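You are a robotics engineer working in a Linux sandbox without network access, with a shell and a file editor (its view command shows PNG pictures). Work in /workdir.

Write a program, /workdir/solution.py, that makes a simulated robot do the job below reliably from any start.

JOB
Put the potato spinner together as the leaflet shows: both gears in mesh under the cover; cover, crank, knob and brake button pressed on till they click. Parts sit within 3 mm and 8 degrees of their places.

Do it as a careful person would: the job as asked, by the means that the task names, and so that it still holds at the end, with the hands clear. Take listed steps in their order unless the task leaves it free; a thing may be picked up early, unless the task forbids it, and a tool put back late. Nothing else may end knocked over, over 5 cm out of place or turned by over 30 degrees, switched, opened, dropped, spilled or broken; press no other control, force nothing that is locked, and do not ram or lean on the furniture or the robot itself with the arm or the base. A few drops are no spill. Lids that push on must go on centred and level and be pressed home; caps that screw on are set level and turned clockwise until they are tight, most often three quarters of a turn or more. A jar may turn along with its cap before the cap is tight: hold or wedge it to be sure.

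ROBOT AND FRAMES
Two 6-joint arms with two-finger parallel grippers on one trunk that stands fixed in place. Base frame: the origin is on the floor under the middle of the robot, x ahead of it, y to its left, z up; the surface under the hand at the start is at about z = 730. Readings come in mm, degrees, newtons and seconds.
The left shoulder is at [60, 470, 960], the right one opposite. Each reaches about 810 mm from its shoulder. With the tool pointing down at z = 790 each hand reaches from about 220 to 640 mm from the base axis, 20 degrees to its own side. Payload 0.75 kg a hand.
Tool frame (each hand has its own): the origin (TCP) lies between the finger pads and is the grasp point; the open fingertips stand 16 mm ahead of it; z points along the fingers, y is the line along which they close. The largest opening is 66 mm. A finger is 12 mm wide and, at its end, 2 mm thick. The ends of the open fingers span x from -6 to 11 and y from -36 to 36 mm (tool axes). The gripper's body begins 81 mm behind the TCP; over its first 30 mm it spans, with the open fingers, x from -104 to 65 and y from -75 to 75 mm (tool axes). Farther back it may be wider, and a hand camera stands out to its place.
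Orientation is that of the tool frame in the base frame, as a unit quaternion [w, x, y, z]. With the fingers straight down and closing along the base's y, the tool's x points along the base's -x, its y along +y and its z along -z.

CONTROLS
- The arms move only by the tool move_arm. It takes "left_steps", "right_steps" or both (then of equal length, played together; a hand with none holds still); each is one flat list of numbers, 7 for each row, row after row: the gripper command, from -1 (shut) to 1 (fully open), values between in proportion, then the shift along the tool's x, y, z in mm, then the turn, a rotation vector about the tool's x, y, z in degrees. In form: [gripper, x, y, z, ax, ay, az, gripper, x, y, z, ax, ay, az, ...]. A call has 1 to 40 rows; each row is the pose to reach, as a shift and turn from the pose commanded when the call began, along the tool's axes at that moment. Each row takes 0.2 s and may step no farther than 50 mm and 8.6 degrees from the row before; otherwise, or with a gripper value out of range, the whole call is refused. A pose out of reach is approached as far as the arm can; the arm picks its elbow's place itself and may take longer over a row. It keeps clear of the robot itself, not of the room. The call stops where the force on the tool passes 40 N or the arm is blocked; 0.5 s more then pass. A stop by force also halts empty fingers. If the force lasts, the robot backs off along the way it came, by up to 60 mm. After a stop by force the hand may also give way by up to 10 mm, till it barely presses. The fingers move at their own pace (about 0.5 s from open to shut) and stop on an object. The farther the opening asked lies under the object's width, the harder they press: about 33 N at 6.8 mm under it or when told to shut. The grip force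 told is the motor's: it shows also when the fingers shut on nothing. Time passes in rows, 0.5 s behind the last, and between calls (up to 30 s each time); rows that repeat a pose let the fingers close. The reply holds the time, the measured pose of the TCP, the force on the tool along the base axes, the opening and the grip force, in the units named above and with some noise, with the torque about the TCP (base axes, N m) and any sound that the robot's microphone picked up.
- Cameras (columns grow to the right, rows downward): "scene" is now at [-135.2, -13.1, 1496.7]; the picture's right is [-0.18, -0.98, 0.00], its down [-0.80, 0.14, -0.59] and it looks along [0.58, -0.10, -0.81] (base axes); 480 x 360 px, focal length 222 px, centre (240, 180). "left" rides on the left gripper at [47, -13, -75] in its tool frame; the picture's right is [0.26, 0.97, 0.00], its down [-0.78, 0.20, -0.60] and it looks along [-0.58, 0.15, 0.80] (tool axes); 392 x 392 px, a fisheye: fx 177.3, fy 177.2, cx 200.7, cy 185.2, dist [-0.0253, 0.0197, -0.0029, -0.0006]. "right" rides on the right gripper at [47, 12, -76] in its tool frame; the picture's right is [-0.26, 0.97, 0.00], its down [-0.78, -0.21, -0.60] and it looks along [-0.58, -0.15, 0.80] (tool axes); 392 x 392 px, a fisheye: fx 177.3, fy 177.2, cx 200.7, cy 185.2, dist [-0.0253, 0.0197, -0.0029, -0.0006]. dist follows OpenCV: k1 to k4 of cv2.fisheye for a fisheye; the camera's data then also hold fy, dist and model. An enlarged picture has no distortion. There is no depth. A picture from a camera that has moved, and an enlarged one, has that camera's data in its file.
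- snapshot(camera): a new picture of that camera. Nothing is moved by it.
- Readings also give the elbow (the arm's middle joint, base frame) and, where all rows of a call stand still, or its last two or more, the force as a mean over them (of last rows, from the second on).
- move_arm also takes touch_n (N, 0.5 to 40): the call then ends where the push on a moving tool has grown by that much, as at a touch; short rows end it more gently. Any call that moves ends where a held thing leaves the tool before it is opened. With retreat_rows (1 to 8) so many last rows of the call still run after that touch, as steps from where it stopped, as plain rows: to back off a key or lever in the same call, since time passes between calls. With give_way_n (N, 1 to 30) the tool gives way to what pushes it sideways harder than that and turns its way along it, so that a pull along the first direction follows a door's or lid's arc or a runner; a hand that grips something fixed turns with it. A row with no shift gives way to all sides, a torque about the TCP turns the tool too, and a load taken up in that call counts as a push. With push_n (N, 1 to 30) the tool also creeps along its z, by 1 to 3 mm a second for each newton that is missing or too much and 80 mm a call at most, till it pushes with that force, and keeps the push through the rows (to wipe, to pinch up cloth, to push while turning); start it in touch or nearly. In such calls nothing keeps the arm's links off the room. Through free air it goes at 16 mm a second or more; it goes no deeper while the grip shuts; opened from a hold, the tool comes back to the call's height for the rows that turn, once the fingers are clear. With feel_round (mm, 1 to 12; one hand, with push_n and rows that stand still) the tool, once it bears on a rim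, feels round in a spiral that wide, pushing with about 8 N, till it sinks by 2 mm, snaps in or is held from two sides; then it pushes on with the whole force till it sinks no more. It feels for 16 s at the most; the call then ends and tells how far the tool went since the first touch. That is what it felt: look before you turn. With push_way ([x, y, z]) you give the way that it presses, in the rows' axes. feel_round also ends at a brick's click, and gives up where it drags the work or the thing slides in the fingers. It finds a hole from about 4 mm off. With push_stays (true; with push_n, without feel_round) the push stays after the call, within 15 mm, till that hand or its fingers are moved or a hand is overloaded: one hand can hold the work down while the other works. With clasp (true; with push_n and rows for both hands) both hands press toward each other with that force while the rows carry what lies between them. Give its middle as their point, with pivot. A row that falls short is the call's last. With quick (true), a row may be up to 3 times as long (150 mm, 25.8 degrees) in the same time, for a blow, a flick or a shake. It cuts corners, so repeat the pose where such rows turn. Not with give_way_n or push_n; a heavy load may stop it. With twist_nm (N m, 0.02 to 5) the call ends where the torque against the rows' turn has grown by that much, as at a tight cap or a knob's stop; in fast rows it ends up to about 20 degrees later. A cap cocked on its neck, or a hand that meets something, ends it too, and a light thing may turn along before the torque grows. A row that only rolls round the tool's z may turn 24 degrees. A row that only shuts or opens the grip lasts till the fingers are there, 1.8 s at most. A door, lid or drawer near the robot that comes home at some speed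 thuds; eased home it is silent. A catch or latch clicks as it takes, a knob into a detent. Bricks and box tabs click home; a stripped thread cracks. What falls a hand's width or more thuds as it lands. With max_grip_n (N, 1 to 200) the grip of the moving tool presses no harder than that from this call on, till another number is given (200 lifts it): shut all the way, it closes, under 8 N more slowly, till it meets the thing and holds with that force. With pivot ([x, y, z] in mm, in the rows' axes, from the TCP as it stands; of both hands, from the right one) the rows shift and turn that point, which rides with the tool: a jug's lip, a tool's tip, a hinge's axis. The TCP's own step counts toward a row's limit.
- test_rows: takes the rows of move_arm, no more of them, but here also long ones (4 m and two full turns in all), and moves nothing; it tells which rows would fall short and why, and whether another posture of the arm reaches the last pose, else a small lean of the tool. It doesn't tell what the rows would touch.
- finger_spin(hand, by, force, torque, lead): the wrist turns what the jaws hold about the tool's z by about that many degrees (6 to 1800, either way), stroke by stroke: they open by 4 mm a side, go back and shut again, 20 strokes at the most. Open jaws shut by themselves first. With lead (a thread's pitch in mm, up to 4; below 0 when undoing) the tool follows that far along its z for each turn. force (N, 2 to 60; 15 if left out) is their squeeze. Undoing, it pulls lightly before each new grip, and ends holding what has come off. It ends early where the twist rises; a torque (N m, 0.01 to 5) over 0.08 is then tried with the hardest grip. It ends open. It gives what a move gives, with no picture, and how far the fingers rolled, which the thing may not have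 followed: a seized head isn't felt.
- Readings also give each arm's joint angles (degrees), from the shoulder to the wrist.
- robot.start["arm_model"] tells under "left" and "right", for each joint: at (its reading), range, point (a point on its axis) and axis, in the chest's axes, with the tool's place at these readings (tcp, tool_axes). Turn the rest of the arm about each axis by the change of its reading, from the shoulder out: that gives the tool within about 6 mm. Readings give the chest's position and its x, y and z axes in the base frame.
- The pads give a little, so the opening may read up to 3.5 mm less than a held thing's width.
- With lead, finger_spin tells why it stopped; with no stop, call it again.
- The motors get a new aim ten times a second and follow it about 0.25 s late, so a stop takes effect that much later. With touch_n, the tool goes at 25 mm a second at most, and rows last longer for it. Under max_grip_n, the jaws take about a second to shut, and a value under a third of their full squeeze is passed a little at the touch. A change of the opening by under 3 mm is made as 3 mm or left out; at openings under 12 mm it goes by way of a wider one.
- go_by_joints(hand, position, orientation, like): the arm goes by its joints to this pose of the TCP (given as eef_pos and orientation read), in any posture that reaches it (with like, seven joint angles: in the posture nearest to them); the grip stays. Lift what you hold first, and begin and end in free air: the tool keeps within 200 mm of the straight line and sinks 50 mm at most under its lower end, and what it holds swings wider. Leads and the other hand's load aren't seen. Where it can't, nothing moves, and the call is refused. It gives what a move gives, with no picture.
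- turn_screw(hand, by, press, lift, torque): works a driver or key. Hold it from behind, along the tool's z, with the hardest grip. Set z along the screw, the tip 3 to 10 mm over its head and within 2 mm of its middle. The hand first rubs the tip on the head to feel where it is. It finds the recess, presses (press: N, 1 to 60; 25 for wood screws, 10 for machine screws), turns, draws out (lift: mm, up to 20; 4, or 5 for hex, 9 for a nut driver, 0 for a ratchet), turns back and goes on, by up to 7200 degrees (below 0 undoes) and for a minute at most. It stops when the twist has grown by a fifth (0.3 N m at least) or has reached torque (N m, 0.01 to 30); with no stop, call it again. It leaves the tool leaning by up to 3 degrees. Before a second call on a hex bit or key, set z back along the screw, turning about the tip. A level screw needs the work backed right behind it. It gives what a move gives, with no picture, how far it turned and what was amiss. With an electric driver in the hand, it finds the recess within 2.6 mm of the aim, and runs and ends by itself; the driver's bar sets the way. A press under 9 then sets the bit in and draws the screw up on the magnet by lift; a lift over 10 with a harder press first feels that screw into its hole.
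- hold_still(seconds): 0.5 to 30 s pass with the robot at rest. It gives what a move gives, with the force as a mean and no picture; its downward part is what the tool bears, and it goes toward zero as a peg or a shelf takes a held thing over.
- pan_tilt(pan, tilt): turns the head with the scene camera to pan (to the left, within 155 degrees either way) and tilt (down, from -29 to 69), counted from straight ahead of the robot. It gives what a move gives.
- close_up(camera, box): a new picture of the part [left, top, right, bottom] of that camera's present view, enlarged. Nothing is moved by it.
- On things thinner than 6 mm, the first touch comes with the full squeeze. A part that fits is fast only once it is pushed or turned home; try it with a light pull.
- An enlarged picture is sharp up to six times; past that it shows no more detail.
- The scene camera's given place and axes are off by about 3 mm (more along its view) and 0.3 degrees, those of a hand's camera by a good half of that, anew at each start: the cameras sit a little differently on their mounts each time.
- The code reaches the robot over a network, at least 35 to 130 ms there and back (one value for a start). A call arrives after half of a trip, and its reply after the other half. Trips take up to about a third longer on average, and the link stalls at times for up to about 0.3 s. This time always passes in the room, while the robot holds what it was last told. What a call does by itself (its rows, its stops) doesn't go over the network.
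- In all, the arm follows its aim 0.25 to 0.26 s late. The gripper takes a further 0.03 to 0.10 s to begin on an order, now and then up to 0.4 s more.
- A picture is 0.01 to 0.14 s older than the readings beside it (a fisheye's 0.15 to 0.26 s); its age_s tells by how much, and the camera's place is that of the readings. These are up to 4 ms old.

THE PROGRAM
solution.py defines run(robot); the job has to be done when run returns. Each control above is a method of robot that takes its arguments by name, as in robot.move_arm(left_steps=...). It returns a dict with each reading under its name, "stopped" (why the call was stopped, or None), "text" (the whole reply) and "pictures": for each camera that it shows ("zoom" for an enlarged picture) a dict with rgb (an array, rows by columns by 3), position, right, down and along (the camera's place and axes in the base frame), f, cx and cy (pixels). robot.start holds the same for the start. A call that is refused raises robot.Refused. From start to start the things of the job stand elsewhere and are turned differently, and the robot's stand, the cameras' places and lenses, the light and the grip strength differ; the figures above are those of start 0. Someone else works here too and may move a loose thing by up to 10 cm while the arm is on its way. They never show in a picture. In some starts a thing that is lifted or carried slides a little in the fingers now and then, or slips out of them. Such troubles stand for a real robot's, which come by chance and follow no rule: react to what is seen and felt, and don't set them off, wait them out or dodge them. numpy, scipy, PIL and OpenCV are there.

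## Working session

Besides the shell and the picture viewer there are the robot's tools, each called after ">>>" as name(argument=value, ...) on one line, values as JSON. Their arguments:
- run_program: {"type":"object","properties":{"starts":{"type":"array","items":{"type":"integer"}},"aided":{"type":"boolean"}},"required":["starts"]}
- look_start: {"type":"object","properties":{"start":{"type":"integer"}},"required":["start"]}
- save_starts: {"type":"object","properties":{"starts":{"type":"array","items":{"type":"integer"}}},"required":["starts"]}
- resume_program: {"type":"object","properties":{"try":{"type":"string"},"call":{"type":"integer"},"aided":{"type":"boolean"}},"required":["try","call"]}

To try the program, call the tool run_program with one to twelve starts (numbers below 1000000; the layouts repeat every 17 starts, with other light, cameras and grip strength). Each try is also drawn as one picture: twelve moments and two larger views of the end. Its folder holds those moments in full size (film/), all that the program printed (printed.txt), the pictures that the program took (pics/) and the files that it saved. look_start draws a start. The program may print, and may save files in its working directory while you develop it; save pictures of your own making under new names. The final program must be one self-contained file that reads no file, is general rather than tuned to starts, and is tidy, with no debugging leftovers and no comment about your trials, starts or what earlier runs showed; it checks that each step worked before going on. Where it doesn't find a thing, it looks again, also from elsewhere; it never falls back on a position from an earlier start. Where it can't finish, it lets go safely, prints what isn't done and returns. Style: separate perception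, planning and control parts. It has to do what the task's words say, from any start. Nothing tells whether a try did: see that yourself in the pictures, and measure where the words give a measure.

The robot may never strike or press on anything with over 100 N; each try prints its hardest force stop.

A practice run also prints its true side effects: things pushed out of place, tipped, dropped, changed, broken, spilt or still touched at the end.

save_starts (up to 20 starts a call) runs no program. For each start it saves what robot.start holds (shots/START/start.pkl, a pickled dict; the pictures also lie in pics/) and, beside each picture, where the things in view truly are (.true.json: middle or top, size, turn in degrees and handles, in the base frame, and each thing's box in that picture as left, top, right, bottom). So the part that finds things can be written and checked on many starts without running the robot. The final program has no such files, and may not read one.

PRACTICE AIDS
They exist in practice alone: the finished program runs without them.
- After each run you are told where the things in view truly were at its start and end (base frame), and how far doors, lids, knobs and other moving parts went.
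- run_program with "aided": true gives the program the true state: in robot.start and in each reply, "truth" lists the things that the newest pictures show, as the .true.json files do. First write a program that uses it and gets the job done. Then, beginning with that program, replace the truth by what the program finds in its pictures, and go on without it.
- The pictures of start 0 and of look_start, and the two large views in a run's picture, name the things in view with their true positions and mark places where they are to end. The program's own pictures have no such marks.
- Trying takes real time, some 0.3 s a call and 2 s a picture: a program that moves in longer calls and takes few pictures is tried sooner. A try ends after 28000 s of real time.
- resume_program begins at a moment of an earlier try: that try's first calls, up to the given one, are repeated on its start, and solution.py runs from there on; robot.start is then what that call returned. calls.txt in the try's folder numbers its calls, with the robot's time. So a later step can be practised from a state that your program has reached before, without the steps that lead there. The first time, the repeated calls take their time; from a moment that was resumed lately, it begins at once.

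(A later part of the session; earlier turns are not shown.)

View /workdir/pics/a.png

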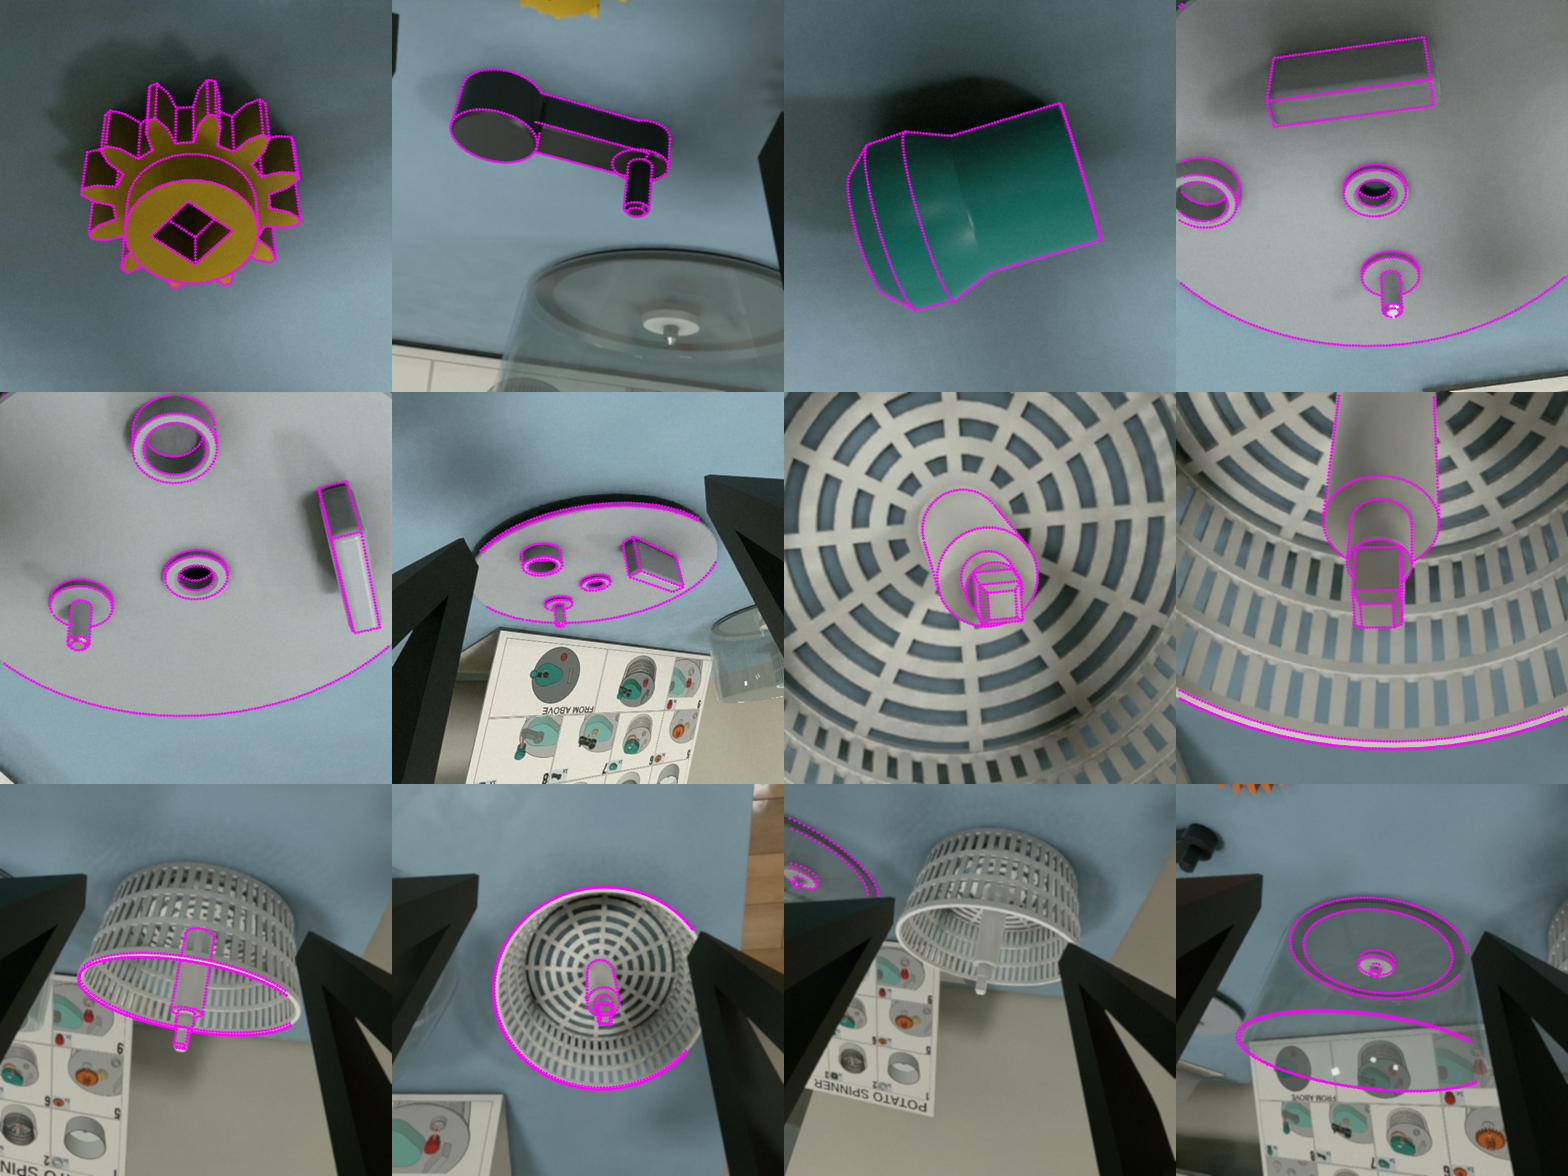

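```bash
cd /workdir; ls -la . src dev runs
```

```text
.:
total 40
drwxr-xr-x  8 agent agent 4096 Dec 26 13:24 .
drwxr-xr-x 22 root  root  4096 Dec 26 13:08 ..
drwxr-xr-x  3 agent agent 4096 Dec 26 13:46 dev
drwxr-xr-x  2 agent agent 4096 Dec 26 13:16 pics
drwxr-xr-x 11 agent agent 4096 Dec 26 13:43 runs
drwxr-xr-x 19 agent agent 4096 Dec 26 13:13 shots
-rw-r--r--  1 agent agent 2924 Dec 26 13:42 solution.py
drwxr-xr-x  2 agent agent 4096 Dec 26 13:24 src
drwxr-xr-x  3 agent agent 4096 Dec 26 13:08 start0

dev:
total 12640
drwxr-xr-x 3 agent agent    4096 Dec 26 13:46 .
drwxr-xr-x 8 agent agent    4096 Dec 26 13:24 ..
-rw-r--r-- 1 agent agent    2175 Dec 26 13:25 PP.pkl
drwxr-xr-x 2 agent agent    4096 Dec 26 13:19 __pycache__
-rw-r--r-- 1 agent agent 4558739 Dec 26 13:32 cal.pkl
-rw-r--r-- 1 agent agent    1215 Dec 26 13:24 dbg.py
-rw-r--r-- 1 agent agent 8307618 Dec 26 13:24 init1.pkl
-rw-r--r-- 1 agent agent    4010 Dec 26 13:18 lib0.py
-rw-r--r-- 1 agent agent    2950 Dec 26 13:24 models0.py
-rw-r--r-- 1 agent agent    1359 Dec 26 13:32 models1.py
-rw-r--r-- 1 agent agent    1618 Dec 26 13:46 models2.py
-rw-r--r-- 1 agent agent    2363 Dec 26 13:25 pfit.py
-rw-r--r-- 1 agent agent     536 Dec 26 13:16 sheet.py
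-rw-r--r-- 1 agent agent    1264 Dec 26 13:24 t1.py
-rw-r--r-- 1 agent agent    1008 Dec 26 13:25 t2.py
-rw-r--r-- 1 agent agent    1800 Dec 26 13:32 t3.py
-rw-r--r-- 1 agent agent    1962 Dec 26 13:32 t4.py
-rw-r--r-- 1 agent agent     679 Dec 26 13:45 t5.py
-rw-r--r-- 1 agent agent     830 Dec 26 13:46 t6.py
-rw-r--r-- 1 agent agent    2201 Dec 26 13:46 t7.py

runs:
total 44
drwxr-xr-x 11 agent agent 4096 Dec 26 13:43 .
drwxr-xr-x  8 agent agent 4096 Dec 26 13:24 ..
drwxr-xr-x  3 agent agent 4096 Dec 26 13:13 002_start1
drwxr-xr-x  4 agent agent 4096 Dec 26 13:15 003_start1
drwxr-xr-x  4 agent agent 4096 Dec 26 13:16 004_start1
drwxr-xr-x  4 agent agent 4096 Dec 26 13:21 005_start0
drwxr-xr-x  4 agent agent 4096 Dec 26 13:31 006_start0
drwxr-xr-x  4 agent agent 4096 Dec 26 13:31 006_start13
drwxr-xr-x  4 agent agent 4096 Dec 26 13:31 006_start6
drwxr-xr-x  4 agent agent 4096 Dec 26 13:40 007_start0
drwxr-xr-x  4 agent agent 4096 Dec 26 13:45 008_start0

src:
total 32
drwxr-xr-x 2 agent agent 4096 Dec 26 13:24 .
drwxr-xr-x 8 agent agent 4096 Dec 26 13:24 ..
-rw-r--r-- 1 agent agent 2158 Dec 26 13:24 a_geometry.py
-rw-r--r-- 1 agent agent 5113 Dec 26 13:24 b_shapes.py
-rw-r--r-- 1 agent agent 9704 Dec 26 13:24 c_fit.py
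```

```bash
cd /workdir; cat src/a_geometry.py src/b_shapes.py src/c_fit.py
```

```text
import cv2
import numpy as np
from scipy.spatial.transform import Rotation

# ============================================================================
# Geometry. Poses are 4 x 4 matrices; lengths are in mm and angles in degrees.
# ============================================================================

UP = np.array([0.0, 0.0, 1.0])


def rotation(vector):
    return cv2.Rodrigues(np.radians(np.asarray(vector, float)))[0]


def rotation_vector(matrix):
    return np.degrees(Rotation.from_matrix(matrix[:3, :3]).as_rotvec())


def pose(position=(0, 0, 0), axes=None):
    result = np.eye(4)
    result[:3, 3] = position
    if axes is not None:
        result[:3, :3] = axes
    return result


def turn(x=0.0, y=0.0, z=0.0):
    return pose(axes=rotation([x, y, z]))


def shift(x=0.0, y=0.0, z=0.0):
    return pose([x, y, z])


def inverse(frame):
    return pose(-frame[:3, :3].T @ frame[:3, 3], frame[:3, :3].T)


def apply(frame, points):
    return np.asarray(points, float) @ frame[:3, :3].T + frame[:3, 3]


def unit(vectors):
    vectors = np.asarray(vectors, float)
    return vectors / (np.linalg.norm(vectors, axis=-1, keepdims=True) + 1e-12)


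def length(vector):
    return float(np.linalg.norm(vector))


def wrap(angle, period=360.0):
    return (angle + period / 2) % period - period / 2


def heading(vector):
    return float(np.degrees(np.arctan2(vector[1], vector[0])))


def angle_between(a, b):
    return float(np.degrees(np.arccos(np.clip(unit(a) @ unit(b), -1, 1))))


def nudged(frame, step):
    """The frame shifted and turned about its own origin, along its parent's axes."""
    return pose(frame[:3, 3] + step[:3], rotation(step[3:]) @ frame[:3, :3])


def difference(goal, frame):
    """The step by which `nudged` takes the frame to the goal."""
    return np.r_[goal[:3, 3] - frame[:3, 3], rotation_vector(goal[:3, :3] @ frame[:3, :3].T)]


def tipped(source, goal):
    """The least rotation that takes one direction to another."""
    return rotation(unit(np.cross(source, goal)) * angle_between(source, goal))


def levelled(frame):
    return pose(frame[:3, 3], tipped(frame[:3, 2], UP) @ frame[:3, :3])
from a_geometry import *
# ============================================================================
# Perception: shapes
# ============================================================================


class Shape:
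    """A solid made of lofts (stacks of rings), which knows its visible contours."""

    def __init__(self, *lofts):
        self.lofts = lofts
        columns = zip(*(self._facets(np.asarray(rings, float)) for rings in lofts))
        self.start, self.end, self.face_a, self.face_b, self.triangles = map(np.concatenate, columns)
        self.crease = np.sum(self.face_a * self.face_b, axis=1) < np.cos(np.radians(22))
        self.points = np.concatenate([np.reshape(rings, (-1, 3)) for rings in lofts])

    @staticmethod
    def _facets(rings):
        ahead = np.roll(rings, -1, axis=1)
        normals = unit(np.cross(ahead[1:] - rings[:-1], rings[1:] - ahead[:-1]))
        none = np.zeros_like(normals[:1])
        start, end, face_a, face_b = (np.concatenate(pair).reshape(-1, 3) for pair in (
            (rings, rings[:-1]), (ahead, rings[1:]),
            (none, normals, normals), (normals, none, np.roll(normals, 1, axis=1))))
        real = np.linalg.norm(end - start, axis=1) > 1e-6
        triangles = np.concatenate([np.stack([rings[:-1], ahead[:-1], ahead[1:]], axis=2),
                                    np.stack([rings[:-1], ahead[1:], rings[1:]], axis=2)]).reshape(-1, 3, 3)
        area = np.linalg.norm(np.cross(triangles[:, 1] - triangles[:, 0], triangles[:, 2] - triangles[:, 0]), axis=1)
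        return start[real], end[real], face_a[real], face_b[real], triangles[area > 1e-6]

    def contour(self, eye, spacing):
        """Points about `spacing` radians apart, as seen from the eye, on creases and outlines; and their tangents."""
        front_a = np.sum(self.face_a * (eye - self.start), axis=1) > 0
        front_b = np.sum(self.face_b * (eye - self.start), axis=1) > 0
        edges = np.flatnonzero((front_a != front_b) | (self.crease & (front_a | front_b)))
        start, end = self.start[edges], self.end[edges]
        spans = np.linalg.norm(unit(end - eye) - unit(start - eye), axis=1)
        ends = np.cumsum(spans)
        marks = np.arange(spacing / 2, ends[-1], spacing)
        index = np.searchsorted(ends, marks)
        share = 1 - (ends[index] - marks) / spans[index]
        self.last = edges[index], share
        return start[index] + (end - start)[index] * share[:, None], unit(end - start)[index]

    def hides(self, eye, points, slack=0.4):
        """Which points lie behind the solid as seen from the eye, all in the solid's own frame."""
        corners = self.triangles - eye
        normals = np.cross(corners[:, 1] - corners[:, 0], corners[:, 2] - corners[:, 0])
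        depth = np.sum(normals * corners[:, 0], axis=1)
        corners, normals, depth = corners[depth < 0], normals[depth < 0], depth[depth < 0]
        rays = unit(points - eye)
        inside = np.ones((len(points), len(corners)), bool)
        for k in range(3):
            inside &= rays @ unit(np.cross(corners[:, k], corners[:, k - 2])).T < 1e-9
        ray, facet = np.nonzero(inside)
        reach = depth[facet] / np.minimum(np.sum(rays[ray] * normals[facet], axis=1), -1e-12)
        hidden = np.zeros(len(points), bool)
        hidden[ray[reach < np.linalg.norm(points - eye, axis=1)[ray] - slack]] = True
        return hidden


def circle(radius, sides=32):
    angles = np.arange(sides) * 2 * np.pi / sides
    return radius * np.c_[np.cos(angles), np.sin(angles)]


def square(half_width, sides=32):
    ring = circle(1.0, sides)
    return half_width * ring / np.abs(ring).max(axis=1, keepdims=True)


def oblong(half_x, half_y):
    return np.array([[1, 1], [-1, 1], [-1, -1], [1, -1]]) * [half_x, half_y]


def loft(*levels, at=(0, 0)):
    """Rings from (outline, height) pairs, which run from the bottom outward, up and inward."""
    return np.array([np.c_[outline + at, np.full(len(outline), z)] for outline, z in levels])


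def lathe(*profile, at=(0, 0), sides=32):
    return loft(*[(circle(radius, sides), z) for radius, z in profile], at=at)


def prism(outline, bottom, top, at=(0, 0)):
    return loft((outline * 0, bottom), (outline, bottom), (outline, top), (outline * 0, top), at=at)


def gear_outline(teeth, flank, phase=0.0):
    """`flank` lists the radius and the half width of a tooth from its root to its tip."""
    radius, half_width = np.array(flank, float).T
    half = np.arcsin(half_width / radius)
    angles = (np.r_[-half, half[::-1]] + np.arange(teeth)[:, None] * 2 * np.pi / teeth).ravel() + np.radians(phase)
    return np.tile(np.r_[radius, radius[::-1]], teeth)[:, None] * np.c_[np.cos(angles), np.sin(angles)]


def pear_outline(large, small, span, sides=20):
    """Round a large circle at the origin and a small one `span` along -x."""
    tangent = np.pi / 2 + np.arcsin((large - small) / span)
    a, b = np.linspace(-tangent, tangent, sides), np.linspace(tangent, 2 * np.pi - tangent, sides * 3 // 5)
    return np.r_[large * np.c_[np.cos(a), np.sin(a)], small * np.c_[np.cos(b), np.sin(b)] - [span, 0]]
from b_shapes import *
# ============================================================================
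# Perception: pictures, and fitting shapes to their edges
# ============================================================================


class View:
    """A picture with its camera's lens and pose."""

    def __init__(self, picture, frame=None):
        self.rgb = np.ascontiguousarray(picture["rgb"], np.uint8)
        self.focal = np.array([picture["f"], picture.get("fy", picture["f"])], float)
        self.centre = np.array([picture["cx"], picture["cy"]], float)
        self.distortion = picture.get("dist") if picture.get("model") == "fisheye" else None
        self.size = np.array(self.rgb.shape[1::-1])
        self.frame = camera_frame(picture) if frame is None else frame
        self.tones = cv2.GaussianBlur(np.sqrt(self.rgb.astype(np.float32) + 6) * 20, (0, 0), 0.7)
        self.blockers = []

    @property
    def eye(self):
        return self.frame[:3, 3]

    def _bend(self, angle):
        k = self.distortion
        return angle * (1 + angle ** 2 * (k[0] + angle ** 2 * (k[1] + angle ** 2 * (k[2] + angle ** 2 * k[3]))))

    def project(self, points):
        local = (np.asarray(points, float) - self.eye) @ self.frame[:3, :3]
        if self.distortion is None:
            flat = local[..., :2] / np.maximum(local[..., 2:], 1e-3)
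        else:
            radius = np.linalg.norm(local[..., :2], axis=-1, keepdims=True) + 1e-9
            flat = local[..., :2] / radius * self._bend(np.minimum(np.arctan2(radius, local[..., 2:]), 1.5))
        return flat * self.focal + self.centre - PIXEL_CENTRE

    def rays(self, pixels):
        flat = (np.asarray(pixels, float) + PIXEL_CENTRE - self.centre) / self.focal
        if self.distortion is None:
            depth = np.ones_like(flat[..., :1])
        else:
            radius = np.linalg.norm(flat, axis=-1, keepdims=True) + 1e-9
            angle = radius.copy()
            for _ in range(6):
                angle += radius - self._bend(np.minimum(angle, 1.5))
            flat, depth = flat / radius * np.sin(angle), np.cos(angle)
        return unit(np.concatenate([flat, depth], axis=-1)) @ self.frame[:3, :3].T

    def on_level(self, pixels, height):
        rays = self.rays(pixels)
        return self.eye + rays * (height - self.eye[2]) / np.minimum(rays[..., 2:], -1e-3)

    def shows(self, pixels, margin=3):
        inside = np.all((pixels > margin) & (pixels < self.size - 1 - margin), axis=-1)
        if self.distortion is not None:
            inside &= np.linalg.norm(pixels - self.centre, axis=-1) < self.focal[0] - margin
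        return inside

    def sample(self, image, pixels):
        pixels = np.asarray(pixels, np.float32)
        return cv2.remap(image, pixels[..., 0], pixels[..., 1], cv2.INTER_LINEAR, borderMode=cv2.BORDER_REPLICATE)


PIXEL_CENTRE = 0.5


def camera_frame(picture):
    axes = np.column_stack([picture["right"], picture["down"], picture["along"]])
    return pose(picture["position"], Rotation.from_matrix(axes).as_matrix())


class Contour:
    """The visible contour of a shape at a pose, as points with their normals in a view."""

    def __init__(self, view, shape, frame, others=(), spacing=3.0, most=700):
        eye = apply(inverse(frame), view.eye)
        points, tangents = shape.contour(eye, spacing / view.focal[0])
        keep = np.flatnonzero(view.shows(view.project(apply(frame, points))))
        keep = keep[::1 + len(keep) // (2 * most)]
        keep = keep[~shape.hides(eye, points[keep])]
        self.unhidden = len(keep)
        for other, place in [*others, *view.blockers]:
            into = inverse(place)
            keep = keep[~other.hides(apply(into, view.eye), apply(into @ frame, points[keep]))]
        self.keep = keep
        self.view, self.points = view, points[keep]
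        self.pixels = view.project(apply(frame, self.points))
        self.along = unit(view.project(apply(frame, self.points + 0.05 * tangents[keep])) - self.pixels)
        self.normals = np.c_[self.along[:, 1], -self.along[:, 0]]

    def find_edges(self, reach, kept=4):
        """Looks along each normal for the strongest steps in colour."""
        offsets = np.arange(-reach - 1, reach + 1.01, 0.5)
        line = self.pixels[:, None] + offsets[None, :, None] * self.normals[:, None]
        profile = sum(self.view.sample(self.view.tones, line + side * self.along[:, None]) for side in (-1.2, 0, 1.2)) / 3
        slope = np.linalg.norm(profile[:, 2:] - profile[:, :-2], axis=2)
        before, middle, after = slope[:, :-2], slope[:, 1:-1], slope[:, 2:]
        peaks = np.where((middle >= before) & (middle > after), middle, 0)
        best = np.argsort(-peaks, axis=1)[:, :kept]
        before, middle, after, peaks = (np.take_along_axis(a, best, 1) for a in (before, middle, after, peaks))
        self.offsets = offsets[2:-2][best] + 0.25 * (before - after) / np.minimum(before - 2 * middle + after, -1e-6)
        self.strength = peaks ** 3 / (peaks ** 3 + FAINT_EDGE ** 3) * np.sqrt(peaks / (peaks.max(1, keepdims=True) + 1e-6))

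    def moved(self, frame):
        """How far the points lie along their normals when the shape is at another pose."""
        return np.sum((self.view.project(apply(frame, self.points)) - self.pixels) * self.normals, axis=1)

    def match(self, frame, sigma):
        """For each point, its distance from the edges near it and how surely they are its own."""
        misses = self.offsets - self.moved(frame)[:, None]
        odds = self.strength * np.exp(-0.5 * (misses / sigma) ** 2)
        total = odds.sum(axis=1)
        return (odds * misses).sum(axis=1) / (total + 1e-9), total / (total + 0.15)

    def gradient(self, frame):
        base = self.moved(frame)
        return np.column_stack([(self.moved(nudged(frame, step)) - base) * 100 for step in np.eye(6) / 100])


FAINT_EDGE = 4.0


def leeway(across, along, tilt, spin, axis=UP):
    """The information matrix of a pose that is known to so many mm and degrees about an axis."""
    on_axis = np.outer(axis, axis)
    matrix = np.zeros((6, 6))
    matrix[:3, :3] = (np.eye(3) - on_axis) / across ** 2 + on_axis / along ** 2
    matrix[3:, 3:] = (np.eye(3) - on_axis) / tilt ** 2 + on_axis / spin ** 2
    return matrix


class Fit:
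    """The pose of a shape that best explains the edges in some views, starting from a guess."""

    def __init__(self, views, shape, guess, prior, others=(), reach=8.0, expected=None):
        self.frame, self.score, self.count, self.information = guess, 0.0, 0, prior
        expected = guess if expected is None else expected
        stages = [reach / 2 ** k for k in range(4) if reach / 2 ** k > 3] + [3.0, 2.5]
        for stage in stages:
            contours = [Contour(view, shape, self.frame, others) for view in views]
            contours = [contour for contour in contours if len(contour.points) >= 8]
            if not contours:
                self.score, self.count = 0.0, 0
                return
            for contour in contours:
                contour.find_edges(np.ceil(stage))
            gradient = np.concatenate([contour.gradient(self.frame) for contour in contours])
            for sigma in np.geomspace(stage / 2, stage / 4, 5):
                miss, trust = map(np.concatenate, zip(*(contour.match(self.frame, sigma) for contour in contours)))
                weight = trust / (sigma ** 2 * max(1.0, len(trust) / 40))
                self.information = prior + gradient.T @ (gradient * weight[:, None])
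                step = np.linalg.solve(self.information,
                                       gradient.T @ (weight * miss) + prior @ difference(expected, self.frame))
                self.frame = nudged(self.frame, step)
        self.score, self.count, self.contours = float(trust.mean()), len(trust), contours
        self.rms = float(np.sqrt(np.sum(trust * miss ** 2) / (trust.sum() + 1e-9)))


def edge_maps(view, directions=8):
    """For each direction of the normal, how surely each pixel lies on or next to such an edge."""
    if not hasattr(view, "maps"):
        dx, dy = (cv2.Sobel(view.tones, cv2.CV_32F, *order, scale=1 / 8) for order in ((1, 0), (0, 1)))
        view.maps = []
        for angle in np.arange(directions) * np.pi / directions:
            across = np.linalg.norm(dx * np.cos(angle) + dy * np.sin(angle), axis=2)
            along = np.linalg.norm(dy * np.cos(angle) - dx * np.sin(angle), axis=2)
            slope = np.maximum(across - 1.5 * along, 0)
            sure = slope ** 2 / (slope ** 2 + FAINT_EDGE ** 2)
            view.maps.append(cv2.GaussianBlur(sure, (0, 0), 1.2) - 0.7 * cv2.GaussianBlur(sure, (0, 0), 6))
        view.maps = np.array(view.maps, np.float32)
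    return view.maps


def slide(view, shape, frame, radius, others=(), spacing=4.0):
    """Slides the shape's contour over the picture. Returns the best score and the pixel shift that gives it."""
    contour = Contour(view, shape, frame, others, spacing, most=200)
    if len(contour.points) < 8:
        return 0.0, np.zeros(2)
    maps, radius = edge_maps(view), int(radius)
    padded = np.pad(maps, ((0, 0), (radius, radius), (radius, radius)))
    kinds = np.round(np.arctan2(contour.normals[:, 1], contour.normals[:, 0]) / np.pi * len(maps)).astype(int) % len(maps)
    total = np.zeros((2 * radius + 1, 2 * radius + 1), np.float32)
    for kind, (column, row) in zip(kinds, np.round(contour.pixels).astype(int)):
        total += padded[kind, row:row + 2 * radius + 1, column:column + 2 * radius + 1]
    row, column = np.unravel_index(total.argmax(), total.shape)
    return float(total.max() / len(kinds)), np.array([column - radius, row - radius], float)
```

```bash
cd /workdir; cat dev/lib0.py dev/models2.py dev/dbg.py; cat solution.py
```

```text
import numpy as np, pickle, os
from scipy.spatial.transform import Rotation as Rot
def Rq(q): return Rot.from_quat([q[1],q[2],q[3],q[0]]).as_matrix()
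def qR(R):
    q=Rot.from_matrix(R).as_quat(); return [q[3],q[0],q[1],q[2]]
def rv(v): return Rot.from_rotvec(np.radians(v)).as_matrix()
def lg(R): return np.degrees(Rot.from_matrix(R).as_rotvec())
def T_(R,p):
    T=np.eye(4);T[:3,:3]=R;T[:3,3]=p;return T
def inv(T): return T_(T[:3,:3].T,-T[:3,:3].T@T[:3,3])
DOWN=np.diag([-1.,1,-1])
def ori(yaw=0,tilt=0):
    "yaw: direction the camera looks to; tilt>0: fingers point that way too"
    return rv([0,0,yaw])@rv([0,-tilt,0])@DOWN
def pose(r,h): return T_(Rq(r[h+'_orientation']),r[h+'_eef_pos'])
def proj(p,X):
    d=np.asarray(X,float)-p['position']
    x,y,z=d@p['right'],d@p['down'],d@p['along']
    if p.get('model')=='fisheye':
        r=np.hypot(x,y)+1e-12;th=np.arctan2(r,z);k=p['dist']
        t=th*(1+k[0]*th**2+k[1]*th**4+k[2]*th**6+k[3]*th**8)
        return np.stack([p['cx']+p['f']*t*x/r,p['cy']+p['fy']*t*y/r],-1)
    return np.stack([p['cx']+p['f']*x/z,p['cy']+p['f']*y/z],-1)
class Kin:
    J=[0,1,3,4,5,6]
    def __init__(s,start,h):
        m=start['arm_model'][h]
        C=T_(np.array(start['chest axes']).T,start['chest position'])
        s.at=np.array(m['at'])[s.J]; s.rng=np.array(m['range'])[s.J]
        s.pt=np.array(m['point'])[s.J]@C[:3,:3].T+C[:3,3]
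        ax=np.array(m['axis'])[s.J]@C[:3,:3].T; s.ax=ax/np.linalg.norm(ax,axis=1)[:,None]
        s.T0=C@T_(Rot.from_matrix(np.array(m['tool_axes']).T).as_matrix(),m['tcp'])
    def fk(s,q,full=False):
        T=np.eye(4);P=[];A=[]
        for i in range(6):
            P.append(T[:3,:3]@s.pt[i]+T[:3,3]);A.append(T[:3,:3]@s.ax[i])
            R=rv(s.ax[i]*(q[i]-s.at[i]));T=T@T_(R,s.pt[i]-R@s.pt[i])
        T=T@s.T0
        return (T,np.array(P),np.array(A)) if full else T
    def jac(s,q):
        T,P,A=s.fk(q,True)
        return np.vstack([np.cross(A,T[:3,3]-P).T*np.pi/180,A.T])
    def ik(s,T,q0):
        q=np.array(q0,float)
        for _ in range(100):
            C=s.fk(q);e=np.r_[T[:3,3]-C[:3,3],lg(T[:3,:3]@C[:3,:3].T)]
            if np.abs(e).max()<1e-2:return q
            J=s.jac(q);d=np.linalg.solve(J.T@J+0.01*np.eye(6),J.T@e)
            q=np.clip(q+d*min(1,20/np.abs(d).max()),s.rng[:,0],s.rng[:,1])
        return None
class Bot:
    def __init__(s,robot):
        s.robot=robot;s.r=robot.start;s.g={'left':1,'right':1};s.log=[];s.truth={}
        if 'arm_model' in robot.start: s.kin={h:Kin(robot.start,h) for h in s.g}
        s.note(robot.start)
    def note(s,r):
        for t in r.get('truth',[]) or []: s.truth[t['name']]=t
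        return r
    def q(s,h): return np.array(s.r[h+'_joint angles'])[Kin.J]
    def T(s,h): return pose(s.r,h)
    def rows(s,h,rows,**k):
        s.r=s.note(s.robot.move_arm(**{h+'_steps':[float(v) for r in rows for v in r]},**k))
        s.log.append(('move',h,rows,k,{a:b for a,b in s.r.items() if a!='pictures'}))
        return s.r
    def go(s,h,T,step=35,astep=7,hold=1,**k):
        D=inv(s.T(h))@T;p=D[:3,3];w=lg(D[:3,:3])
        n=int(max(1,np.ceil(np.linalg.norm(p)/step),np.ceil(np.linalg.norm(w)/astep)))
        if n+hold>40:
            s.rows(h,[[s.g[h],*(p*i/n),*(w*i/n)] for i in range(1,31)],**k);return s.go(h,T,step,astep,hold,**k)
        return s.rows(h,[[s.g[h],*(p*min(i,n)/n),*(w*min(i,n)/n)] for i in range(1,n+1+hold)],**k)
    def grip(s,h,g,**k):
        s.g[h]=g;return s.rows(h,[[g,0,0,0,0,0,0]]*2,**k)
    def snap(s,c,tag=''):
        r=s.note(s.robot.snapshot(camera=c));p=r['pictures'][c]
        s.log.append(('pic',c,tag,p,{a:b for a,b in s.r.items() if a!='pictures'},r.get('truth')));return p
    def zoom(s,c,box,tag=''):
        r=s.note(s.robot.close_up(camera=c,box=[float(b) for b in box]));p=r['pictures']['zoom']
        s.log.append(('zoom',c,tag,p,{a:b for a,b in s.r.items() if a!='pictures'},r.get('truth'),box));return p
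    def save(s,n='log.pkl'): pickle.dump(dict(start=s.robot.start,log=s.log),open(n,'wb'))
from models1 import *
import models0
P2={k:dict(v) for k,v in P1.items()}
P2['crank knob']=dict(r=11,z1=18,R=13.5,z2=24,R2=13.3,z3=30,r3=9.5,top=34,hole=4.2,hole2=5.5,hz=1.3,c=.6)
P2['spinner basket']=dict(R=80,z=75,t=3,ri=77.5,cr=12,cz=78,nr=6.2,nz=90,sq=4.1,sz=102,sq2=3,top=104)
P2['spinner bowl']=dict(R=92,z=94,f0=65,f1=76.4,fz=2,br=15,b0=4,b1=8.5,pr=4,pz=15.4,pr2=1,top=19.5)
P2['spinner lid'].update(t=2.5,hc=1.2)
P2['spinner crank'].update(c=.6)
P2['finger']=dict(tx=6,tc=0.5,tt=1.5,tz=17,rx=28,rc=0,ri=4,rt=22,rz=-48)
def rounded(hx,hy,c): return np.array([[hx,hy-c],[hx-c,hy],[c-hx,hy],[-hx,hy-c],[-hx,c-hy],[c-hx,-hy],[hx-c,-hy],[hx,c-hy]])
def build(n,p):
    g=type('P',(),p)
    if n=='crank knob':
        return Shape(lathe((g.hole,12),(g.hole,g.hz),(g.hole2,0),(g.r-g.c,0),(g.r,g.c),(g.r,g.z1),(g.R,g.z2),(g.R2,g.z3),(g.r3,g.top),(0,g.top)))
    if n=='spinner basket':
        return Shape(lathe((g.R,g.z-g.t),(g.R,g.z),(g.ri,g.z),(g.ri,g.z-g.t),sides=64),lathe((g.cr,12),(g.cr,g.cz),(g.nr,g.cz),(g.nr,g.nz),(0,g.nz)),
            loft((oblong(g.sq,g.sq),g.nz),(oblong(g.sq,g.sq),g.sz),(oblong(g.sq2,g.sq2),g.top),(oblong(0,0),g.top)))
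    if n=='spinner bowl':
        return Shape(lathe((g.f1,g.fz),(g.f0,g.fz),sides=64),lathe((g.br,g.b0),(g.br,g.b1),(g.pr,g.b1),(g.pr,g.pz),(g.pr2,g.top),(0,g.top)),lathe((g.R,g.z),(g.R-2,g.z),sides=64))
    return models0.build(n,p)
def finger(gap,sg,p,m=0):
    g=type('P',(),p)
    return np.array([np.c_[oblong(hx+m,t/2+m)+[cx,sg*(gap/2+i+t/2)],np.full(4,z)] for hx,t,cx,i,z in [(g.rx,g.rt,g.rc,g.ri,g.rz),(g.tx,g.tt,g.tc,0,g.tz+m),(-m,-2*m,g.tc,0,g.tz+m)]])
import sys; sys.path[:0]=['/workdir/src','/workdir/dev']
from c_fit import *
import pickle
from PIL import Image
np.set_printoptions(precision=2,suppress=True,linewidth=170)
def draw(view,items,scale=2,crop=None,label='',rot=False):
    im=cv2.resize(view.rgb,None,fx=scale,fy=scale,interpolation=cv2.INTER_CUBIC)
    cols=[(255,0,255),(0,255,0),(255,255,0),(0,128,255),(255,0,0),(255,255,255)]
    for i,(s,T) in enumerate(items):
        c=Contour(view,s,T,[x for j,x in enumerate(items) if j!=i],spacing=3,most=3000)
        for p in c.pixels:
            q=(p+.5)*scale-.5
            cv2.circle(im,(int(q[0]*16),int(q[1]*16)),12,cols[i%6],-1,cv2.LINE_AA,4)
    if crop is not None: im=im[int(crop[1]*scale):int(crop[3]*scale),int(crop[0]*scale):int(crop[2]*scale)]
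    if rot: im=im[::-1,::-1]
    im=np.ascontiguousarray(im)
    if label: cv2.putText(im,label,(4,14),0,.45,(255,255,0),1,cv2.LINE_AA)
    return im
def tile(ims,out,cols=2):
    h=max(i.shape[0] for i in ims);w=max(i.shape[1] for i in ims);r=(len(ims)+cols-1)//cols
    W=np.zeros((h*r,w*cols,3),np.uint8)
    for k,i in enumerate(ims): W[(k//cols)*h:(k//cols)*h+i.shape[0],(k%cols)*w:(k%cols)*w+i.shape[1]]=i
    Image.fromarray(W).save(out)
import sys; sys.path.insert(0,'/workdir/dev')
from lib0 import *
def run(robot):
    b=Bot(robot); np.set_printoptions(precision=2,suppress=True,linewidth=170)
    out=open('out.txt','w');P=lambda *a:print(*a,file=out,flush=True)
    b.go('right',T_(ori(0,0),[330,-430,1000]))
    b.r=robot.pan_tilt(pan=5,tilt=45)
    sc=b.snap('scene','all');X=np.array([400,50,1020.]);v=X-sc['position'];v/=np.linalg.norm(v)
    z=np.array([0,-1.,0]);z-=v*(z@v);z/=np.linalg.norm(z);u=np.cross(v,z)
    for name,R in (('A',np.c_[u,v,z]),('B',np.c_[-v,u,z]),('C',np.c_[v,-u,z])):
        try: b.r=robot.go_by_joints(hand='left',position=list(X),orientation=qR(R))
        except robot.Refused as e: P(name,e);continue
        b.go('left',T_(R,X))
        c=proj(sc,X-z*90);b.zoom('scene',[c[0]-56,c[1]-42,c[0]+56,c[1]+42],name)
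        if name=='A':
            c=proj(sc,X-z*30);b.zoom('scene',[c[0]-30,c[1]-22,c[0]+30,c[1]+22],name)
    b.r=robot.go_by_joints(hand='left',position=[330,300,1000],orientation=qR(ori(0,0)),like=[30,0,0,100,0,80,30])
    for g in (1,0,-1):
        b.grip('left',g);b.grip('left',g);b.snap('left','finger');b.zoom('left',[110,95,290,275],'finger')
    b.grip('left',1)
    off={'left':np.array([-1.16,.17,-.48,2.07,1.43,-.09]),'right':np.array([-1.1,-.3,0,2.9,.3,1.6])}
    TC={}
    for h in ('left','right'):
        p=robot.start['pictures'][h];TC[h]=inv(pose(robot.start,h))@T_(np.c_[p['right'],p['down'],p['along']],p['position'])
    tr={k:np.array(v['centre']) for k,v in b.truth.items()}
    def look(h,name,dist,yaw,tilt,halves,d=(0,0,0)):
        X=tr[name]+d;R=ori(yaw,tilt)
        p=X-R@TC[h][:3,2]*dist-R@TC[h][:3,3]
        q=b.kin[h].ik(T_(R,p),b.q(h))
        if q is None: P('no ik',name,yaw,tilt);return
        T=b.kin[h].fk(q-off[h]);b.go(h,T);r=b.go(h,T)
        P(name,p,r['stopped'],b.q(h))
        for half in halves: b.zoom(h,[200-half,185-half,200+half,185+half],name)
    def up(h,z=930): 
        T=b.T(h);T[2,3]=z;b.go(h,T)
    L='left'
    look(L,'spinner basket',230,-25,-25,[100,33],(0,0,20))
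    look(L,'spinner basket',230,-25,5,[100],(0,0,10))
    look(L,'spinner basket',150,-25,5,[40],(0,0,42))
    look(L,'spinner basket',260,-25,35,[85],(0,0,10))
    look(L,'spinner basket',230,-25,38,[33],(0,0,40))
    up(L)
    look(L,'spinner bowl',260,-45,-10,[100,33],(0,0,-35))
    look(L,'spinner bowl',290,-45,25,[85,33],(0,0,-25))
    up(L);b.go(L,T_(ori(0,0),[320,400,1000]))
    L='right'
    look(L,'spinner lid',270,20,-25,[80]);look(L,'spinner lid',270,0,5,[80,45]);look(L,'spinner lid',270,80,10,[80,45]);look(L,'spinner lid',290,50,30,[80,45])
    up(L,900)
    look(L,'crank knob',150,30,-30,[33]);look(L,'crank knob',160,30,0,[33]);look(L,'crank knob',160,80,10,[33])
    up(L,860)
    look(L,'spinner crank',160,60,-5,[50]);look(L,'spinner crank',160,120,10,[50]);look(L,'small gear',160,80,0,[33]);look(L,'small gear',150,80,-20,[33])
    up(L,900)
    b.save()
```

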